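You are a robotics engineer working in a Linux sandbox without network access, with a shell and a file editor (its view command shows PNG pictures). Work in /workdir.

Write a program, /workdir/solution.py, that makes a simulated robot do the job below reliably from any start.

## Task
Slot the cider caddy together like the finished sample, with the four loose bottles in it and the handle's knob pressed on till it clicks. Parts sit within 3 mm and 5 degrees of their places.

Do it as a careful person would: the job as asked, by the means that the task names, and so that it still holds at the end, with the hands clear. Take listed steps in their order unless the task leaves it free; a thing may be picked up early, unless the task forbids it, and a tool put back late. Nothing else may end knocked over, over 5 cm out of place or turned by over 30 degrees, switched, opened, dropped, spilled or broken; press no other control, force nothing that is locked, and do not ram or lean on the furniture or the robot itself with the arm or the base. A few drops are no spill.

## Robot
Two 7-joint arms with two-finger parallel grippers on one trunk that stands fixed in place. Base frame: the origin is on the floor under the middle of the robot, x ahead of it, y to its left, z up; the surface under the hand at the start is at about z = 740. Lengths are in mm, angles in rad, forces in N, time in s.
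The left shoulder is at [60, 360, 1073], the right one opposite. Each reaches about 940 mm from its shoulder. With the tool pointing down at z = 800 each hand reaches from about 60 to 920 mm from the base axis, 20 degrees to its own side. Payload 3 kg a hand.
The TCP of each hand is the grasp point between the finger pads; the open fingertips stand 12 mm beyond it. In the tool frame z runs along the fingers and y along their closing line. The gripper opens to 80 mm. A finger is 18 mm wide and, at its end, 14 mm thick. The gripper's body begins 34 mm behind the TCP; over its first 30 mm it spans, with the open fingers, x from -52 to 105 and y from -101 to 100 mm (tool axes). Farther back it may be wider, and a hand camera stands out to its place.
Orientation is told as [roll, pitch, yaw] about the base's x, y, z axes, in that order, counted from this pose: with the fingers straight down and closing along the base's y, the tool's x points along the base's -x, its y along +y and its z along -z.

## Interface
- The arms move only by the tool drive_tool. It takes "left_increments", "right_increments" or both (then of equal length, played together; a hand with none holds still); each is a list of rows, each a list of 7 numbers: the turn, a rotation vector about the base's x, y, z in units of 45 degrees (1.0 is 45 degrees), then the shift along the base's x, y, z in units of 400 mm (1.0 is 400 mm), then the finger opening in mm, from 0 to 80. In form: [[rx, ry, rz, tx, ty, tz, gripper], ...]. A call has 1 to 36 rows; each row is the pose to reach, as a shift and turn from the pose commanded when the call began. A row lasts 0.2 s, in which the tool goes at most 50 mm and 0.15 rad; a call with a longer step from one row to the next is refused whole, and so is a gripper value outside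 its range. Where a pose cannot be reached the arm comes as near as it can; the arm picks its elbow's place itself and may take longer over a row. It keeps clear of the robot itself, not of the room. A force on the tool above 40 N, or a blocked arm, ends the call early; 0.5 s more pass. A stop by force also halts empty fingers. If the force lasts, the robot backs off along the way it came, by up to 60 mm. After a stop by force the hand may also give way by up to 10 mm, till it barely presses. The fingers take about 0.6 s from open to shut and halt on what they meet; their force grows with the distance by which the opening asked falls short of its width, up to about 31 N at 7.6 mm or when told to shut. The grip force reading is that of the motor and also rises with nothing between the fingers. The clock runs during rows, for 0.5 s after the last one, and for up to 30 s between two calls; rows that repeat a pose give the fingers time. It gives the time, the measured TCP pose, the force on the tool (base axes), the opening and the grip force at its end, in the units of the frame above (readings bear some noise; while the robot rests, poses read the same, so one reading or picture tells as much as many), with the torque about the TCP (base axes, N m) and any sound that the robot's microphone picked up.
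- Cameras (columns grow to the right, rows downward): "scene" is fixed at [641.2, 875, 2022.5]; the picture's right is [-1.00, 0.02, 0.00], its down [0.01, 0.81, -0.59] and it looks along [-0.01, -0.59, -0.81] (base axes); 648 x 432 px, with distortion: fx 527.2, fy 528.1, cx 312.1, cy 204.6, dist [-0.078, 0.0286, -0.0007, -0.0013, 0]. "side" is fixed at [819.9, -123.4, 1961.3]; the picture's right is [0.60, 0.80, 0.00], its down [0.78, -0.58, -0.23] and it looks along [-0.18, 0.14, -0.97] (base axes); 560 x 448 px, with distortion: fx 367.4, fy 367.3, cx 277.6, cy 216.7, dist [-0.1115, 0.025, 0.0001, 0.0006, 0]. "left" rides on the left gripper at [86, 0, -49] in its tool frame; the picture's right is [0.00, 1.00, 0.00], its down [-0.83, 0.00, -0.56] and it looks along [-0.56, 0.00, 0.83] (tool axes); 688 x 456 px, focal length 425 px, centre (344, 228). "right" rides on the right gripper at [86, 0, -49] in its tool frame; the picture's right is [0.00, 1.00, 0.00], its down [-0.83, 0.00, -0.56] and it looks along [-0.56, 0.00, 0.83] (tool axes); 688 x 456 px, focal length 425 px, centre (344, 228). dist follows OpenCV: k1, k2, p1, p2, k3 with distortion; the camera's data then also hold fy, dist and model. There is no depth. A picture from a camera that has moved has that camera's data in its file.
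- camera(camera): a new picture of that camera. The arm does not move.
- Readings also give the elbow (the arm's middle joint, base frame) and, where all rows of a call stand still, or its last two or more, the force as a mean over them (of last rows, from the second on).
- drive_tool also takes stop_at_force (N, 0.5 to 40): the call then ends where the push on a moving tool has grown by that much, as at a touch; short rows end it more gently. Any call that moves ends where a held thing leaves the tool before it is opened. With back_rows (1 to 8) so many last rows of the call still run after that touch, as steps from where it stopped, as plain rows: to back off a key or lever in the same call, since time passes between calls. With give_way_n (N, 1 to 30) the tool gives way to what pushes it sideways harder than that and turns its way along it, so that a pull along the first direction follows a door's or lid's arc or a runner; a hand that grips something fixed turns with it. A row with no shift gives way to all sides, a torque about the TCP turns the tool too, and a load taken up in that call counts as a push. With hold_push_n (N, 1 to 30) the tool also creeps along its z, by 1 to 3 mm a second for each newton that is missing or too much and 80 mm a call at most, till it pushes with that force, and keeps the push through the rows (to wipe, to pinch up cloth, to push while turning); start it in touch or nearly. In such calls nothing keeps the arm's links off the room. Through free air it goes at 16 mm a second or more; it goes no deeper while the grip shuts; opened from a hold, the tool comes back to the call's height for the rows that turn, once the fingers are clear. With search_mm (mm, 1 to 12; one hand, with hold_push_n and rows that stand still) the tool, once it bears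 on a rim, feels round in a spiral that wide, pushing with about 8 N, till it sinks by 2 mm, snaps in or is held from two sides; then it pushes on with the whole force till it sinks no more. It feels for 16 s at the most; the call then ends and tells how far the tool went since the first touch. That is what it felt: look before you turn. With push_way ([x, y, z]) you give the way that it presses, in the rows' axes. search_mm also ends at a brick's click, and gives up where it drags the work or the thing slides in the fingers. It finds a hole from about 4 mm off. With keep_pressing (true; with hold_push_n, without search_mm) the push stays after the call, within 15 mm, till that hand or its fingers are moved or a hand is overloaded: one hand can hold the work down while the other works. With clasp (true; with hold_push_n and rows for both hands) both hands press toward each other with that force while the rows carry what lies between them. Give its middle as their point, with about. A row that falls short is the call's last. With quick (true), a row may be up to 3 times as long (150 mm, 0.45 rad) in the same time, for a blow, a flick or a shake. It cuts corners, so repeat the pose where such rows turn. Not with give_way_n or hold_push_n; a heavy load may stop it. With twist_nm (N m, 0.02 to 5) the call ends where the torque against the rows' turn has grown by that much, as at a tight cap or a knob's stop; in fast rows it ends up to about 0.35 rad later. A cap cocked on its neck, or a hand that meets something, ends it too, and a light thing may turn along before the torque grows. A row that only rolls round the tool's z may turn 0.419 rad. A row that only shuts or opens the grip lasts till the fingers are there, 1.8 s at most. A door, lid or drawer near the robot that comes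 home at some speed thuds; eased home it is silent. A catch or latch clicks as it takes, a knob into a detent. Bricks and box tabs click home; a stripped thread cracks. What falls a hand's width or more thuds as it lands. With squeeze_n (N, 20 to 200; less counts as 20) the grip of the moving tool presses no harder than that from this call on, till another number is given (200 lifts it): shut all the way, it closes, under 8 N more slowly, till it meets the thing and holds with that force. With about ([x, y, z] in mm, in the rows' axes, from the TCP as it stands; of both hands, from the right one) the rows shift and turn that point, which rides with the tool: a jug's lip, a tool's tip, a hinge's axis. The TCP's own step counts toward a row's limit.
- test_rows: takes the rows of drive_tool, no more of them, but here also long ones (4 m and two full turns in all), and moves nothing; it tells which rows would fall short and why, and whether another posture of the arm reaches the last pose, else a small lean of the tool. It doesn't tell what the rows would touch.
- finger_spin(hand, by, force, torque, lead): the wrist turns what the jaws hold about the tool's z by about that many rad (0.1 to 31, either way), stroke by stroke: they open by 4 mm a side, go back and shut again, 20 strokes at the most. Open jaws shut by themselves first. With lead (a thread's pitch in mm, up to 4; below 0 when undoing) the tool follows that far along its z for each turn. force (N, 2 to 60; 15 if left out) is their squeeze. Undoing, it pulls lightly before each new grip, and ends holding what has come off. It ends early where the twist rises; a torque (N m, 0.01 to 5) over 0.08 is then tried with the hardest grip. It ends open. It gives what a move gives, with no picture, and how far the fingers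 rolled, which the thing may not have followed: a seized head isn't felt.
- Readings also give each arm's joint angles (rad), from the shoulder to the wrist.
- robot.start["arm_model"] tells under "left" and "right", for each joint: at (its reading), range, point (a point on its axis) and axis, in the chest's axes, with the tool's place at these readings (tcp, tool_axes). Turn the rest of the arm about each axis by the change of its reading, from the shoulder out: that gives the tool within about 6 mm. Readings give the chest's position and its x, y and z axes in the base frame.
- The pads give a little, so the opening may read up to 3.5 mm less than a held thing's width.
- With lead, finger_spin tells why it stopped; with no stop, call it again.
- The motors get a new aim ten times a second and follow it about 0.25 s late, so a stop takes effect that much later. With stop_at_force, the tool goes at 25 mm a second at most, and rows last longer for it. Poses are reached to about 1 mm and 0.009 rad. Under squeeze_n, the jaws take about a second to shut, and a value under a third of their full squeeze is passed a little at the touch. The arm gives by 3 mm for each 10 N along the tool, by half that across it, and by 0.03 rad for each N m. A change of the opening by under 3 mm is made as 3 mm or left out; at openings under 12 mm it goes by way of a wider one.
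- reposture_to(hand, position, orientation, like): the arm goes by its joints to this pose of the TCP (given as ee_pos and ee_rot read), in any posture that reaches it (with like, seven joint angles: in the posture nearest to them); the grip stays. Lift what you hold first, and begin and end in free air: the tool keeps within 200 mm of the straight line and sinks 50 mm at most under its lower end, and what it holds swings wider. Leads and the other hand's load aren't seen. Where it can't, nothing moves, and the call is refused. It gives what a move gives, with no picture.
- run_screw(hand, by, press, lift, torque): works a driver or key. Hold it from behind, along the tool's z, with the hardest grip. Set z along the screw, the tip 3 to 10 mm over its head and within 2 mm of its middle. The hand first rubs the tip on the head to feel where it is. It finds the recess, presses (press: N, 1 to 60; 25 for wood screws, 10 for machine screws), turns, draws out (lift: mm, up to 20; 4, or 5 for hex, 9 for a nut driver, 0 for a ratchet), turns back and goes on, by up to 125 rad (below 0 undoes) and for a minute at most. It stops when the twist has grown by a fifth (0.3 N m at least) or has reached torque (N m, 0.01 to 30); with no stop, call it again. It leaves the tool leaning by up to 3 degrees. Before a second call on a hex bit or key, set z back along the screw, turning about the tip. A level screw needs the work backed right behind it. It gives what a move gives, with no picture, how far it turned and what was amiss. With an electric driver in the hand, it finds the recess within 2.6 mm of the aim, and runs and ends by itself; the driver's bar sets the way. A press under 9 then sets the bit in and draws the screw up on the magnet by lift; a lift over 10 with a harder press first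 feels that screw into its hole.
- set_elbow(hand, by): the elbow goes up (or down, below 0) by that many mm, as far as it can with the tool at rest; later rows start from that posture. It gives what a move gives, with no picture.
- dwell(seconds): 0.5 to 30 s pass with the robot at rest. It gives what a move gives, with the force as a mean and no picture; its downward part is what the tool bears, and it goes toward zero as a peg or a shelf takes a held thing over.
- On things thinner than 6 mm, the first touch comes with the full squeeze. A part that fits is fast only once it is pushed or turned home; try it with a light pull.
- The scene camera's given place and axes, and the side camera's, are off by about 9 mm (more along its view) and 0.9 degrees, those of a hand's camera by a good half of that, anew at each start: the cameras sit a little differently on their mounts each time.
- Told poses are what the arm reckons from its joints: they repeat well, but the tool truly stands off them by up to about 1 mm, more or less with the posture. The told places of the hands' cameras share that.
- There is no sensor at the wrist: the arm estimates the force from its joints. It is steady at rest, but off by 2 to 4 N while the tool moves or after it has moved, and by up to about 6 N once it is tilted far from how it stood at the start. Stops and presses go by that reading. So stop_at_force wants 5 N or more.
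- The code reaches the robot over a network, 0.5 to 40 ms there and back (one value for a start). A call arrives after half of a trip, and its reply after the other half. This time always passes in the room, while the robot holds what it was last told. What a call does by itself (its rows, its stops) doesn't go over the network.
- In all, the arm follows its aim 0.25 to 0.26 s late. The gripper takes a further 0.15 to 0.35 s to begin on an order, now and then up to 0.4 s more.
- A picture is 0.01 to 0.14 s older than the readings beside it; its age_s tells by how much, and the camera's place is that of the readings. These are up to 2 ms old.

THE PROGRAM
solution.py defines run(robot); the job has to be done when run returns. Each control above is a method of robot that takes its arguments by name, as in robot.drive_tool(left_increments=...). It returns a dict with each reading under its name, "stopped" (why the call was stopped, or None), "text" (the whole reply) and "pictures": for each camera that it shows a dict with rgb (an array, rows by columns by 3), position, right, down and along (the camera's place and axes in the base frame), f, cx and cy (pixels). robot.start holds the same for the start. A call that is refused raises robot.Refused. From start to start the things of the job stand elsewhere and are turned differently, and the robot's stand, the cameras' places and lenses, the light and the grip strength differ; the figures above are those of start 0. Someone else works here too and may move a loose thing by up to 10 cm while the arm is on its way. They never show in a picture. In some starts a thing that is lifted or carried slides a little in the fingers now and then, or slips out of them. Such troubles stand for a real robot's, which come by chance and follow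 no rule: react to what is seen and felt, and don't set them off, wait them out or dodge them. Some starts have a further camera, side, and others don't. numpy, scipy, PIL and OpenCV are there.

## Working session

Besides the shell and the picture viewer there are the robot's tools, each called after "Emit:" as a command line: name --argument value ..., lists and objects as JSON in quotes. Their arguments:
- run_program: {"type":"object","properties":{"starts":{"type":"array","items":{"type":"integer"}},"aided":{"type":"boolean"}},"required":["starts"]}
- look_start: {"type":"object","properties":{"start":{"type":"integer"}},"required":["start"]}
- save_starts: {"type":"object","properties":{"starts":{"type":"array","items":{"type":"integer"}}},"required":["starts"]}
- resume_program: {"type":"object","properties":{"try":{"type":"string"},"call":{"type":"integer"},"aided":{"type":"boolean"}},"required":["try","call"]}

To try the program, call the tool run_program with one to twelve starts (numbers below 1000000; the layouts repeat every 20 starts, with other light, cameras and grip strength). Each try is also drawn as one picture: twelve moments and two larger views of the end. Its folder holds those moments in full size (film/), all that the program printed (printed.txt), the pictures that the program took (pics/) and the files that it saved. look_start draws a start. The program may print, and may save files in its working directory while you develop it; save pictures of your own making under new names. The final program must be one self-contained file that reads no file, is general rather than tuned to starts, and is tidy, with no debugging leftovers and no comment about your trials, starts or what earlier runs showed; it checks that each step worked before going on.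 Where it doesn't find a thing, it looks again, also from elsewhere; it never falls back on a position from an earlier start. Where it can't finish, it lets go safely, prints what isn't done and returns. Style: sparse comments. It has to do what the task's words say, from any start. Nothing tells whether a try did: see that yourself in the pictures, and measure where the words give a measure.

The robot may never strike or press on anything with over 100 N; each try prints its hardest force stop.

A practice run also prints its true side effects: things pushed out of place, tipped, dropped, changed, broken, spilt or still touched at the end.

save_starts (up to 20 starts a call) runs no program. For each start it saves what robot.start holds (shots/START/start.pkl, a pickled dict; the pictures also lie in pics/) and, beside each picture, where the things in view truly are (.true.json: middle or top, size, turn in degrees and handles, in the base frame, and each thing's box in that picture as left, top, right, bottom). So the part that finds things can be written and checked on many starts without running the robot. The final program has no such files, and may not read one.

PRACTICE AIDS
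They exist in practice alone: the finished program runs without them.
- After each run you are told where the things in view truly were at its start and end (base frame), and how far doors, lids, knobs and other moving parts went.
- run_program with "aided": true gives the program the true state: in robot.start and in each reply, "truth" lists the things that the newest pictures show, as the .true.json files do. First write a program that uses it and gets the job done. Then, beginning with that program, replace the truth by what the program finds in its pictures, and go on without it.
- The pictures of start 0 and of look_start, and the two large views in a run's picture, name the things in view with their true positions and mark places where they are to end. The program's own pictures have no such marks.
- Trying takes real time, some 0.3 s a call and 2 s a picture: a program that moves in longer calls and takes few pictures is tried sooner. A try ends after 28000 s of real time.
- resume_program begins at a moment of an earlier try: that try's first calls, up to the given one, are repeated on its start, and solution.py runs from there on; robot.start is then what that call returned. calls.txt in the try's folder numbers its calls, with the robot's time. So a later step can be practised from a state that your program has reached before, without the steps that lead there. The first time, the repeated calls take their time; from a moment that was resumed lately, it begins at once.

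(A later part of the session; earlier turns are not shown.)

Emit:
run_program --starts '[106,107,108,109,110,111]'

```text
start 106: the program ran to its end; ended at 1457 s after 903 calls; force stops 0; side effects: none; picture: runs/031_start106/film.png
truly, at the start (base frame, mm): caddy floor middle [574.0, 65.0, 754.0], turned 170.0 degrees; caddy divider middle [775.0, 297.0, 778.0], turned 21.0 degrees; caddy divider middle [648.0, -129.0, 778.0], turned 4.0 degrees; caddy end middle [737.0, 400.0, 849.0], turned 21.0 degrees; locking peg middle [573.0, -54.0, 766.0], turned 29.0 degrees; caddy rail middle [756.0, 348.0, 773.0], turned 21.0 degrees; caddy end middle [656.0, -239.0, 849.0], turned 4.0 degrees; locking peg middle [477.0, -250.0, 766.0], turned -54.0 degrees; caddy rail middle [652.0, -184.0, 773.0], turned 4.0 degrees; pear cider bottle middle [865.0, 516.0, 806.0], turned 77.0 degrees; pear cider bottle middle [537.0, 550.0, 806.0], turned 155.0 degrees; pear cider bottle middle [721.0, -352.0, 806.0], turned -18.0 degrees; pear cider bottle middle [430.0, -69.0, 806.0], turned 20.0 degrees; caddy handle middle [503.0, 308.0, 764.0], turned 2.0 degrees; handle knob middle [510.0, -328.0, 751.0], turned -62.0 degrees; handle rest middle [504.0, 308.0, 752.0], turned -88.0 degrees
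truly, at the end (base frame, mm): caddy floor middle [613.0, 86.0, 754.0], turned 74.0 degrees; caddy divider middle [613.0, 86.0, 798.0], turned -105.0 degrees; caddy divider middle [613.0, 87.0, 798.0], turned -15.0 degrees; caddy end middle [632.0, 157.0, 841.0], turned -16.0 degrees; locking peg middle [637.0, 172.0, 770.0], turned 165.0 degrees; caddy rail middle [679.0, 68.0, 815.0], turned -105.0 degrees; caddy end middle [593.0, 16.0, 841.0], turned -16.0 degrees; locking peg middle [589.0, 0.0, 770.0], turned -16.0 degrees; caddy rail middle [546.0, 105.0, 815.0], turned 75.0 degrees; pear cider bottle middle [636.0, 43.0, 834.0], turned -73.0 degrees; pear cider bottle middle [588.0, 128.0, 834.0], turned 19.0 degrees; pear cider bottle middle [655.0, 110.0, 834.0], turned 29.0 degrees; pear cider bottle middle [570.0, 62.0, 834.0], turned 67.0 degrees; caddy handle middle [613.0, 88.0, 919.0], turned -15.0 degrees; handle knob middle [589.0, 1.0, 919.0], turned -15.0 degrees
The knob clicked home.

start 107: the program ran to its end; ended at 1289 s after 750 calls; force stops 0; side effects: none; picture: runs/031_start107/film.png
truly, at the start (base frame, mm): caddy floor middle [576.0, -80.0, 754.0], turned -44.0 degrees; caddy divider middle [714.0, 115.0, 778.0], turned 26.0 degrees; caddy divider middle [665.0, -275.0, 778.0], turned 0.0 degrees; caddy end middle [665.0, 214.0, 849.0], turned 26.0 degrees; locking peg middle [412.0, -40.0, 766.0], turned -34.0 degrees; caddy rail middle [689.0, 165.0, 773.0], turned 26.0 degrees; caddy end middle [665.0, -385.0, 849.0], turned 0.0 degrees; locking peg middle [440.0, -363.0, 766.0], turned -84.0 degrees; caddy rail middle [665.0, -330.0, 773.0], turned 0.0 degrees; pear cider bottle middle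 [659.0, 372.0, 806.0], turned -127.0 degrees; pear cider bottle middle [558.0, 355.0, 806.0], turned -47.0 degrees; pear cider bottle middle [625.0, -455.0, 806.0], turned -112.0 degrees; pear cider bottle middle [851.0, -268.0, 806.0], turned -163.0 degrees; caddy handle middle [470.0, 194.0, 764.0], turned -1.0 degrees; handle knob middle [559.0, -241.0, 751.0], turned -127.0 degrees; grooved holder middle [689.0, 165.0, 754.0], turned -64.0 degrees
truly, at the end (base frame, mm): caddy floor middle [558.0, -48.0, 754.0], turned 90.0 degrees; caddy divider middle [557.0, -50.0, 798.0], turned -90.0 degrees; caddy divider middle [557.0, -49.0, 798.0], turned 0.0 degrees; caddy end middle [559.0, 24.0, 841.0], turned 0.0 degrees; locking peg middle [557.0, -136.0, 770.0], turned 0.0 degrees; caddy rail middle [490.0, -48.0, 815.0], turned -90.0 degrees; caddy end middle [558.0, -120.0, 841.0], turned 0.0 degrees; locking peg middle [559.0, 41.0, 770.0], turned 180.0 degrees; caddy rail middle [628.0, -48.0, 815.0], turned 90.0 degrees; pear cider bottle middle [523.0, -14.0, 834.0], turned 128.0 degrees; pear cider bottle middle [591.0, -12.0, 834.0], turned -127.0 degrees; pear cider bottle middle [524.0, -83.0, 834.0], turned 7.0 degrees; pear cider bottle middle [592.0, -83.0, 834.0], turned 123.0 degrees; caddy handle middle [559.0, -47.0, 919.0], turned 0.0 degrees; handle knob middle [558.0, -137.0, 919.0], turned 180.0 degrees
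The knob clicked home.

start 108: the program ran to its end; ended at 1697 s after 918 calls; force stops 0; side effects: none; picture: runs/031_start108/film.png
truly, at the start (base frame, mm): caddy floor middle [698.0, 59.0, 754.0], turned 83.0 degrees; caddy divider middle [843.0, 256.0, 778.0], turned 0.0 degrees; caddy divider middle [755.0, -135.0, 778.0], turned -9.0 degrees; caddy end middle [842.0, 366.0, 849.0], turned 0.0 degrees; locking peg middle [541.0, -190.0, 766.0], turned 90.0 degrees; caddy rail middle [843.0, 311.0, 773.0], turned 0.0 degrees; caddy end middle [738.0, -244.0, 849.0], turned -9.0 degrees; locking peg middle [938.0, -344.0, 766.0], turned 120.0 degrees; caddy rail middle [747.0, -189.0, 773.0], turned -9.0 degrees; pear cider bottle middle [908.0, 457.0, 806.0], turned 178.0 degrees; pear cider bottle middle [731.0, 556.0, 806.0], turned 15.0 degrees; pear cider bottle middle [806.0, -343.0, 806.0], turned -2.0 degrees; pear cider bottle middle [702.0, -438.0, 806.0], turned 109.0 degrees; caddy handle middle [571.0, 304.0, 764.0], turned -28.0 degrees; handle knob middle [630.0, -343.0, 751.0], turned 115.0 degrees; handle rest middle [572.0, 303.0, 752.0], turned -118.0 degrees
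truly, at the end (base frame, mm): caddy floor middle [694.0, 76.0, 754.0], turned 82.0 degrees; caddy divider middle [695.0, 75.0, 798.0], turned -98.0 degrees; caddy divider middle [695.0, 75.0, 798.0], turned -8.0 degrees; caddy end middle [704.0, 147.0, 841.0], turned -8.0 degrees; locking peg middle [707.0, 165.0, 770.0], turned -8.0 degrees; caddy rail middle [763.0, 66.0, 815.0], turned -98.0 degrees; caddy end middle [685.0, 4.0, 841.0], turned -8.0 degrees; locking peg middle [682.0, -12.0, 770.0], turned 172.0 degrees; caddy rail middle [626.0, 85.0, 815.0], turned 83.0 degrees; pear cider bottle middle [733.0, 106.0, 834.0], turned -129.0 degrees; pear cider bottle middle [665.0, 114.0, 834.0], turned -113.0 degrees; pear cider bottle middle [656.0, 47.0, 834.0], turned 85.0 degrees; pear cider bottle middle [723.0, 38.0, 834.0], turned -124.0 degrees; caddy handle middle [695.0, 76.0, 919.0], turned -7.0 degrees; handle knob middle [683.0, -13.0, 919.0], turned -7.0 degrees
Setback: the rail slipped out of the fingers.
Setback: no clear way for the right arm.
Setback: no clear way for the right arm.
The knob clicked home.

start 109: the program ran to its end; ended at 1230 s after 740 calls; force stops 0; side effects: none; picture: runs/031_start109/film.png
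truly, at the start (base frame, mm): caddy floor middle [628.0, 98.0, 754.0], turned -92.0 degrees; caddy divider middle [684.0, 254.0, 778.0], turned 2.0 degrees; caddy divider middle [609.0, -100.0, 778.0], turned 31.0 degrees; caddy end middle [680.0, 364.0, 849.0], turned 2.0 degrees; locking peg middle [510.0, 128.0, 766.0], turned 156.0 degrees; caddy rail middle [682.0, 309.0, 773.0], turned 2.0 degrees; caddy end middle [665.0, -194.0, 849.0], turned 31.0 degrees; locking peg middle [425.0, -227.0, 766.0], turned 33.0 degrees; caddy rail middle [637.0, -147.0, 773.0], turned 31.0 degrees; pear cider bottle middle [851.0, 479.0, 806.0], turned -132.0 degrees; pear cider bottle middle [565.0, 494.0, 806.0], turned 49.0 degrees; pear cider bottle middle [526.0, -314.0, 806.0], turned -65.0 degrees; pear cider bottle middle [727.0, -450.0, 806.0], turned 158.0 degrees; caddy handle middle [504.0, 337.0, 764.0], turned 10.0 degrees; handle knob middle [742.0, -306.0, 751.0], turned 0.0 degrees; grooved holder middle [637.0, -147.0, 754.0], turned -59.0 degrees
truly, at the end (base frame, mm): caddy floor middle [584.0, 96.0, 754.0], turned -50.0 degrees; caddy divider middle [583.0, 97.0, 798.0], turned -49.0 degrees; caddy divider middle [583.0, 97.0, 798.0], turned 40.0 degrees; caddy end middle [537.0, 152.0, 841.0], turned 41.0 degrees; locking peg middle [642.0, 29.0, 770.0], turned -140.0 degrees; caddy rail middle [531.0, 52.0, 815.0], turned -50.0 degrees; caddy end middle [630.0, 41.0, 841.0], turned 40.0 degrees; locking peg middle [526.0, 164.0, 770.0], turned 41.0 degrees; caddy rail middle [636.0, 141.0, 815.0], turned 130.0 degrees; pear cider bottle middle [586.0, 145.0, 834.0], turned -30.0 degrees; pear cider bottle middle [535.0, 100.0, 834.0], turned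 -31.0 degrees; pear cider bottle middle [581.0, 47.0, 834.0], turned 55.0 degrees; pear cider bottle middle [632.0, 93.0, 834.0], turned -86.0 degrees; caddy handle middle [582.0, 97.0, 919.0], turned 40.0 degrees; handle knob middle [640.0, 28.0, 919.0], turned -140.0 degrees
The knob clicked home.

start 110: the program ran to its end; ended at 1455 s after 890 calls; force stops 0; side effects: none; picture: runs/031_start110/film.png
truly, at the start (base frame, mm): caddy floor middle [659.0, -69.0, 754.0], turned 58.0 degrees; caddy divider middle [791.0, 130.0, 778.0], turned 17.0 degrees; caddy divider middle [707.0, -315.0, 778.0], turned 0.0 degrees; caddy end middle [758.0, 235.0, 849.0], turned 17.0 degrees; locking peg middle [501.0, 20.0, 766.0], turned 108.0 degrees; caddy rail middle [774.0, 182.0, 773.0], turned 17.0 degrees; caddy end middle [706.0, -425.0, 849.0], turned 0.0 degrees; locking peg middle [562.0, -415.0, 766.0], turned 110.0 degrees; caddy rail middle [707.0, -370.0, 773.0], turned 0.0 degrees; pear cider bottle middle [759.0, 360.0, 806.0], turned 39.0 degrees; pear cider bottle middle [530.0, 371.0, 806.0], turned 173.0 degrees; pear cider bottle middle [703.0, -497.0, 806.0], turned 170.0 degrees; pear cider bottle middle [574.0, -484.0, 806.0], turned -167.0 degrees; caddy handle middle [535.0, 227.0, 764.0], turned 20.0 degrees; handle knob middle [489.0, -506.0, 751.0], turned 35.0 degrees; key holder middle [500.0, -290.0, 755.0], turned -90.0 degrees
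truly, at the end (base frame, mm): caddy floor middle [579.0, -34.0, 754.0], turned 77.0 degrees; caddy divider middle [580.0, -34.0, 798.0], turned -102.0 degrees; caddy divider middle [579.0, -33.0, 798.0], turned -12.0 degrees; caddy end middle [596.0, 37.0, 841.0], turned -13.0 degrees; locking peg middle [599.0, 53.0, 770.0], turned 168.0 degrees; caddy rail middle [646.0, -49.0, 815.0], turned 77.0 degrees; caddy end middle [562.0, -104.0, 841.0], turned -12.0 degrees; locking peg middle [559.0, -121.0, 770.0], turned 168.0 degrees; caddy rail middle [512.0, -19.0, 815.0], turned 77.0 degrees; pear cider bottle middle [553.0, 7.0, 834.0], turned -78.0 degrees; pear cider bottle middle [620.0, -9.0, 834.0], turned 84.0 degrees; pear cider bottle middle [606.0, -74.0, 834.0], turned -116.0 degrees; pear cider bottle middle [539.0, -60.0, 834.0], turned -58.0 degrees; caddy handle middle [580.0, -33.0, 919.0], turned -14.0 degrees; handle knob middle [559.0, -120.0, 919.0], turned 166.0 degrees
Setback: the peg has shifted in the fingers.
Setback: the right arm was stopped: stopped in row 26 (right hand): the arm was blocked (forearm on something outside); the commanded pose is now the measured one.
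Setback: the peg is not where it was.
The knob clicked home.

start 111: the program ran to its end; ended at 1889 s after 1043 calls; force stops 0; side effects: none; picture: runs/031_start111/film.png
truly, at the start (base frame, mm): caddy floor middle [605.0, 80.0, 754.0], turned -85.0 degrees; caddy divider middle [683.0, 302.0, 778.0], turned -14.0 degrees; caddy divider middle [681.0, -121.0, 778.0], turned 19.0 degrees; caddy end middle [710.0, 409.0, 849.0], turned -14.0 degrees; locking peg middle [532.0, -329.0, 766.0], turned 5.0 degrees; caddy rail middle [696.0, 356.0, 773.0], turned -14.0 degrees; caddy end middle [717.0, -225.0, 849.0], turned 19.0 degrees; locking peg middle [713.0, -11.0, 766.0], turned 64.0 degrees; caddy rail middle [699.0, -173.0, 773.0], turned 19.0 degrees; pear cider bottle middle [783.0, 494.0, 806.0], turned -33.0 degrees; pear cider bottle middle [710.0, 582.0, 806.0], turned 32.0 degrees; pear cider bottle middle [668.0, -444.0, 806.0], turned 77.0 degrees; pear cider bottle middle [655.0, -323.0, 806.0], turned -73.0 degrees; caddy handle middle [474.0, 195.0, 764.0], turned -6.0 degrees; handle knob middle [771.0, -300.0, 751.0], turned 6.0 degrees; grooved holder middle [696.0, 356.0, 754.0], turned -104.0 degrees
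truly, at the end (base frame, mm): caddy floor middle [589.0, 79.0, 754.0], turned -99.0 degrees; caddy divider middle [589.0, 79.0, 798.0], turned -99.0 degrees; caddy divider middle [589.0, 79.0, 798.0], turned -9.0 degrees; caddy end middle [601.0, 151.0, 841.0], turned -9.0 degrees; locking peg middle [603.0, 168.0, 770.0], turned -9.0 degrees; caddy rail middle [657.0, 68.0, 815.0], turned -99.0 degrees; caddy end middle [577.0, 7.0, 841.0], turned -9.0 degrees; locking peg middle [574.0, -9.0, 770.0], turned -9.0 degrees; caddy rail middle [521.0, 90.0, 815.0], turned 81.0 degrees; pear cider bottle middle [561.0, 118.0, 834.0], turned -157.0 degrees; pear cider bottle middle [628.0, 108.0, 834.0], turned -70.0 degrees; pear cider bottle middle [618.0, 40.0, 834.0], turned 156.0 degrees; pear cider bottle middle [550.0, 51.0, 834.0], turned 23.0 degrees; caddy handle middle [588.0, 80.0, 919.0], turned -9.0 degrees; handle knob middle [574.0, -9.0, 919.0], turned 171.0 degrees
Setback: the peg slipped out of the fingers.
The knob clicked home.
```

```bash
cd /workdir && cat > ends/031.txt <<'EOF'
106: caddy floor middle [613.0, 86.0, 754.0], turned 74.0 degrees; caddy divider middle [613.0, 86.0, 798.0], turned -105.0 degrees; caddy divider middle [613.0, 87.0, 798.0], turned -15.0 degrees; caddy end middle [632.0, 157.0, 841.0], turned -16.0 degrees; locking peg middle [637.0, 172.0, 770.0], turned 165.0 degrees; caddy rail middle [679.0, 68.0, 815.0], turned -105.0 degrees; caddy end middle [593.0, 16.0, 841.0], turned -16.0 degrees; locking peg middle [589.0, 0.0, 770.0], turned -16.0 degrees; caddy rail middle [546.0, 105.0, 815.0], turned 75.0 degrees; pear cider bottle middle [636.0, 43.0, 834.0], turned -73.0 degrees; pear cider bottle middle [588.0, 128.0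, 834.0], turned 19.0 degrees; pear cider bottle middle [655.0, 110.0, 834.0], turned 29.0 degrees; pear cider bottle middle [570.0, 62.0, 834.0], turned 67.0 degrees; caddy handle middle [613.0, 88.0, 919.0], turned -15.0 degrees; handle knob middle [589.0, 1.0, 919.0], turned -15.0 degrees
107: caddy floor middle [558.0, -48.0, 754.0], turned 90.0 degrees; caddy divider middle [557.0, -50.0, 798.0], turned -90.0 degrees; caddy divider middle [557.0, -49.0, 798.0], turned 0.0 degrees; caddy end middle [559.0, 24.0, 841.0], turned 0.0 degrees; locking peg middle [557.0, -136.0, 770.0], turned 0.0 degrees; caddy rail middle [490.0, -48.0, 815.0], turned -90.0 degrees; caddy end middle [558.0, -120.0, 841.0], turned 0.0 degrees; locking peg middle [559.0, 41.0, 770.0], turned 180.0 degrees; caddy rail middle [628.0, -48.0, 815.0], turned 90.0 degrees; pear cider bottle middle [523.0, -14.0, 834.0], turned 128.0 degrees; pear cider bottle middle [591.0, -12.0, 834.0], turned -127.0 degrees; pear cider bottle middle [524.0, -83.0, 834.0], turned 7.0 degrees; pear cider bottle middle [592.0, -83.0, 834.0], turned 123.0 degrees; caddy handle middle [559.0, -47.0, 919.0], turned 0.0 degrees; handle knob middle [558.0, -137.0, 919.0], turned 180.0 degrees
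108: caddy floor middle [694.0, 76.0, 754.0], turned 82.0 degrees; caddy divider middle [695.0, 75.0, 798.0], turned -98.0 degrees; caddy divider middle [695.0, 75.0, 798.0], turned -8.0 degrees; caddy end middle [704.0, 147.0, 841.0], turned -8.0 degrees; locking peg middle [707.0, 165.0, 770.0], turned -8.0 degrees; caddy rail middle [763.0, 66.0, 815.0], turned -98.0 degrees; caddy end middle [685.0, 4.0, 841.0], turned -8.0 degrees; locking peg middle [682.0, -12.0, 770.0], turned 172.0 degrees; caddy rail middle [626.0, 85.0, 815.0], turned 83.0 degrees; pear cider bottle middle [733.0, 106.0, 834.0], turned -129.0 degrees; pear cider bottle middle [665.0, 114.0, 834.0], turned -113.0 degrees; pear cider bottle middle [656.0, 47.0, 834.0], turned 85.0 degrees; pear cider bottle middle [723.0, 38.0, 834.0], turned -124.0 degrees; caddy handle middle [695.0, 76.0, 919.0], turned -7.0 degrees; handle knob middle [683.0, -13.0, 919.0], turned -7.0 degrees
109: caddy floor middle [584.0, 96.0, 754.0], turned -50.0 degrees; caddy divider middle [583.0, 97.0, 798.0], turned -49.0 degrees; caddy divider middle [583.0, 97.0, 798.0], turned 40.0 degrees; caddy end middle [537.0, 152.0, 841.0], turned 41.0 degrees; locking peg middle [642.0, 29.0, 770.0], turned -140.0 degrees; caddy rail middle [531.0, 52.0, 815.0], turned -50.0 degrees; caddy end middle [630.0, 41.0, 841.0], turned 40.0 degrees; locking peg middle [526.0, 164.0, 770.0], turned 41.0 degrees; caddy rail middle [636.0, 141.0, 815.0], turned 130.0 degrees; pear cider bottle middle [586.0, 145.0, 834.0], turned -30.0 degrees; pear cider bottle middle [535.0, 100.0, 834.0], turned -31.0 degrees; pear cider bottle middle [581.0, 47.0, 834.0], turned 55.0 degrees; pear cider bottle middle [632.0, 93.0, 834.0], turned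 -86.0 degrees; caddy handle middle [582.0, 97.0, 919.0], turned 40.0 degrees; handle knob middle [640.0, 28.0, 919.0], turned -140.0 degrees
110: caddy floor middle [579.0, -34.0, 754.0], turned 77.0 degrees; caddy divider middle [580.0, -34.0, 798.0], turned -102.0 degrees; caddy divider middle [579.0, -33.0, 798.0], turned -12.0 degrees; caddy end middle [596.0, 37.0, 841.0], turned -13.0 degrees; locking peg middle [599.0, 53.0, 770.0], turned 168.0 degrees; caddy rail middle [646.0, -49.0, 815.0], turned 77.0 degrees; caddy end middle [562.0, -104.0, 841.0], turned -12.0 degrees; locking peg middle [559.0, -121.0, 770.0], turned 168.0 degrees; caddy rail middle [512.0, -19.0, 815.0], turned 77.0 degrees; pear cider bottle middle [553.0, 7.0, 834.0], turned -78.0 degrees; pear cider bottle middle [620.0, -9.0, 834.0], turned 84.0 degrees; pear cider bottle middle [606.0, -74.0, 834.0], turned -116.0 degrees; pear cider bottle middle [539.0, -60.0, 834.0], turned -58.0 degrees; caddy handle middle [580.0, -33.0, 919.0], turned -14.0 degrees; handle knob middle [559.0, -120.0, 919.0], turned 166.0 degrees
111: caddy floor middle [589.0, 79.0, 754.0], turned -99.0 degrees; caddy divider middle [589.0, 79.0, 798.0], turned -99.0 degrees; caddy divider middle [589.0, 79.0, 798.0], turned -9.0 degrees; caddy end middle [601.0, 151.0, 841.0], turned -9.0 degrees; locking peg middle [603.0, 168.0, 770.0], turned -9.0 degrees; caddy rail middle [657.0, 68.0, 815.0], turned -99.0 degrees; caddy end middle [577.0, 7.0, 841.0], turned -9.0 degrees; locking peg middle [574.0, -9.0, 770.0], turned -9.0 degrees; caddy rail middle [521.0, 90.0, 815.0], turned 81.0 degrees; pear cider bottle middle [561.0, 118.0, 834.0], turned -157.0 degrees; pear cider bottle middle [628.0, 108.0,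 834.0], turned -70.0 degrees; pear cider bottle middle [618.0, 40.0, 834.0], turned 156.0 degrees; pear cider bottle middle [550.0, 51.0, 834.0], turned 23.0 degrees; caddy handle middle [588.0, 80.0, 919.0], turned -9.0 degrees; handle knob middle [574.0, -9.0, 919.0], turned 171.0 degrees
EOF
python3 chk.py ends/031.txt; grep -n -i "blocked" -B6 -A6 runs/031_start110/calls.txt | cut -c1-260 | head -60; cat pick.py
```

```text
106 max 1.4 mm 1 deg | div 0.0 div 1.0 end 1.4 peg 0.6 rai 0.9 end 0.7 peg 0.6 rai 0.5 bot 1.2 bot 1.2 bot 0.9 bot 0.2 han 1.3 kno 0.8 | not listed: {}
107 max 2.2 mm 0 deg | div 2.2 div 1.4 end 0.9 peg 1.3 rai 1.2 end 0.4 peg 1.0 rai 0.8 bot 0.9 bot 2.2 bot 0.9 bot 0.8 han 1.1 kno 0.5 | not listed: {}
108 max 1.5 mm 1 deg | div 1.4 div 1.4 end 0.7 peg 1.5 rai 0.8 end 0.8 peg 0.5 rai 0.6 bot 0.2 bot 1.4 bot 1.4 bot 1.4 han 1.3 kno 1.4 | not listed: {}
109 max 1.9 mm 1 deg | div 1.4 div 1.4 end 1.0 peg 0.9 rai 0.9 end 0.9 peg 0.7 rai 0.7 bot 1.9 bot 0.1 bot 0.9 bot 1.4 han 1.6 kno 1.7 | not listed: {}
110 max 1.9 mm 1 deg | div 1.0 div 1.0 end 1.0 peg 0.6 rai 0.6 end 1.0 peg 0.6 rai 0.6 bot 0.7 bot 1.3 bot 1.9 bot 1.7 han 1.0 kno 0.8 | not listed: {}
111 max 1.4 mm 0 deg | div 0.0 div 0.0 end 0.8 peg 1.4 rai 0.3 end 0.8 peg 0.9 rai 0.3 bot 1.2 bot 1.0 bot 1.0 bot 1.2 han 1.3 kno 0.9 | not listed: {}
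# pick.py run start cols scale n1 n2 ... : chosen pictures in one sheet
import sys,glob
from PIL import Image,ImageDraw
d='/workdir/runs/%03d_start%s/pics/'%(int(sys.argv[1]),sys.argv[2])
c,s=int(sys.argv[3]),float(sys.argv[4])
fs=[glob.glob(d+'%03d_*.png'%int(n))[0] for n in sys.argv[5:]]
W,H=int(688*s),int(456*s)
im=Image.new('RGB',(W*c,H*((len(fs)+c-1)//c)))
for i,f in enumerate(fs):
    im.paste(Image.open(f).convert('RGB').resize((W,H),Image.LANCZOS),(i%c*W,i//c*H));ImageDraw.Draw(im).text((i%c*W+3,i//c*H+3),f.split('/')[-1],fill='red')
im.save('/tmp/pick.png')
```

View /workdir/runs/031_start110/film.png

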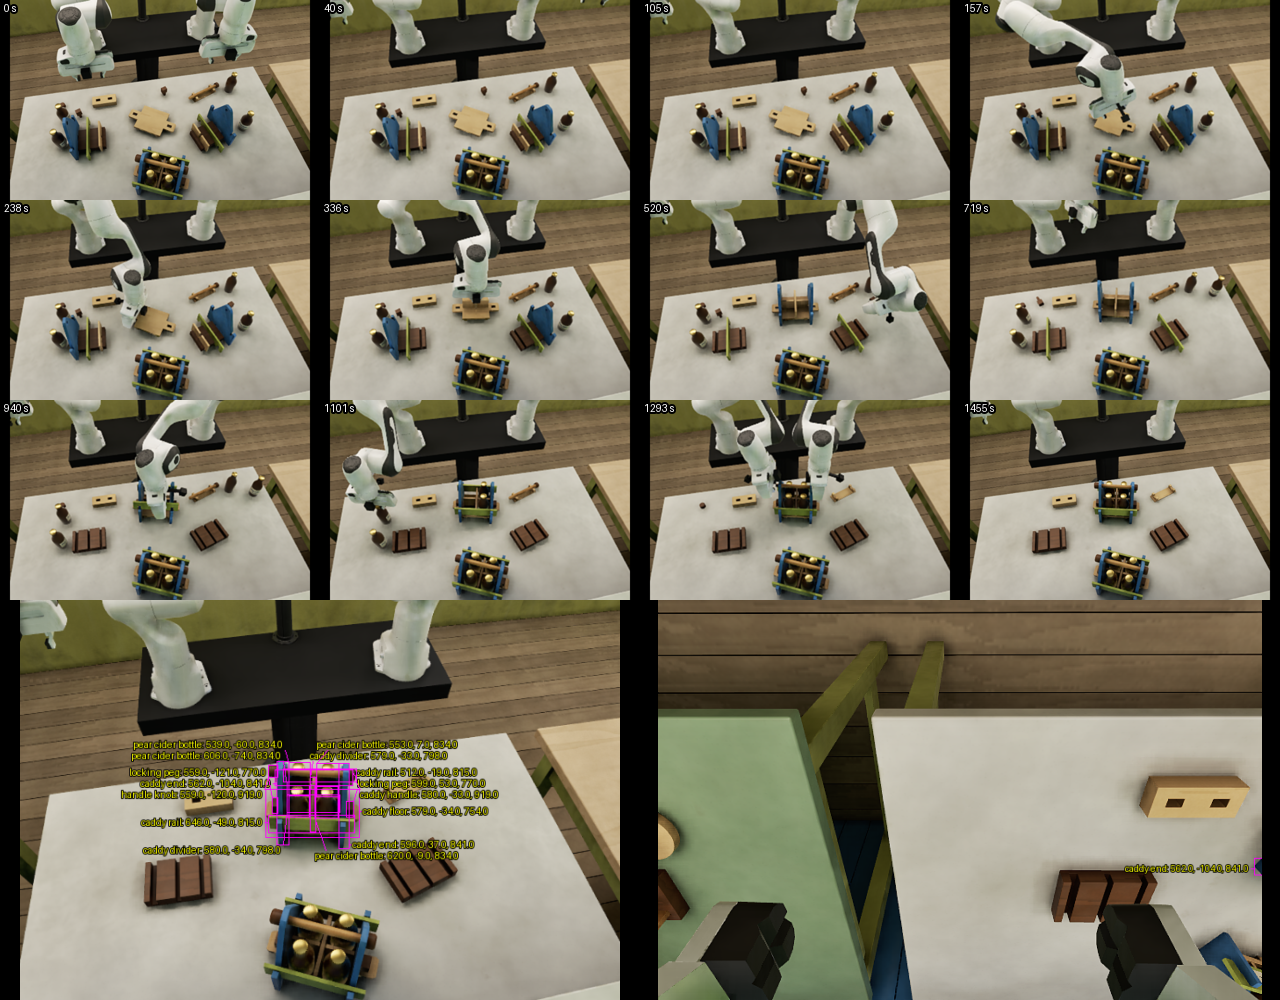

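```bash
cd /workdir && ls runs/031_start110 runs/031_start110/film; head -5 runs/031_start110/calls.txt | cut -c1-300; grep -n -i "stop" runs/031_start110/calls.txt | cut -c1-300 | head; cat runs/031_start110/printed.txt; ls runs/031_start110/pics | wc -l
```

```text
runs/031_start110:
calls.txt
film
film.png
pics
printed.txt
solution.py

runs/031_start110/film:
00_0s.png
01_40s.png
02_105s.png
03_157s.png
04_238s.png
05_336s.png
06_520s.png
07_719s.png
08_940s.png
09_1101s.png
10_1293s.png
11_1455s.png
1 1.3 s drive_tool
2 2.8 s drive_tool
3 2.9 s test_rows
4 6.2 s drive_tool
5 6.3 s test_rows
Setback: the peg has shifted in the fingers.
Setback: the right arm was stopped: stopped in row 26 (right hand): the arm was blocked (forearm on something outside); the commanded pose is now the measured one.
Setback: the peg is not where it was.
The knob clicked home.
472
```

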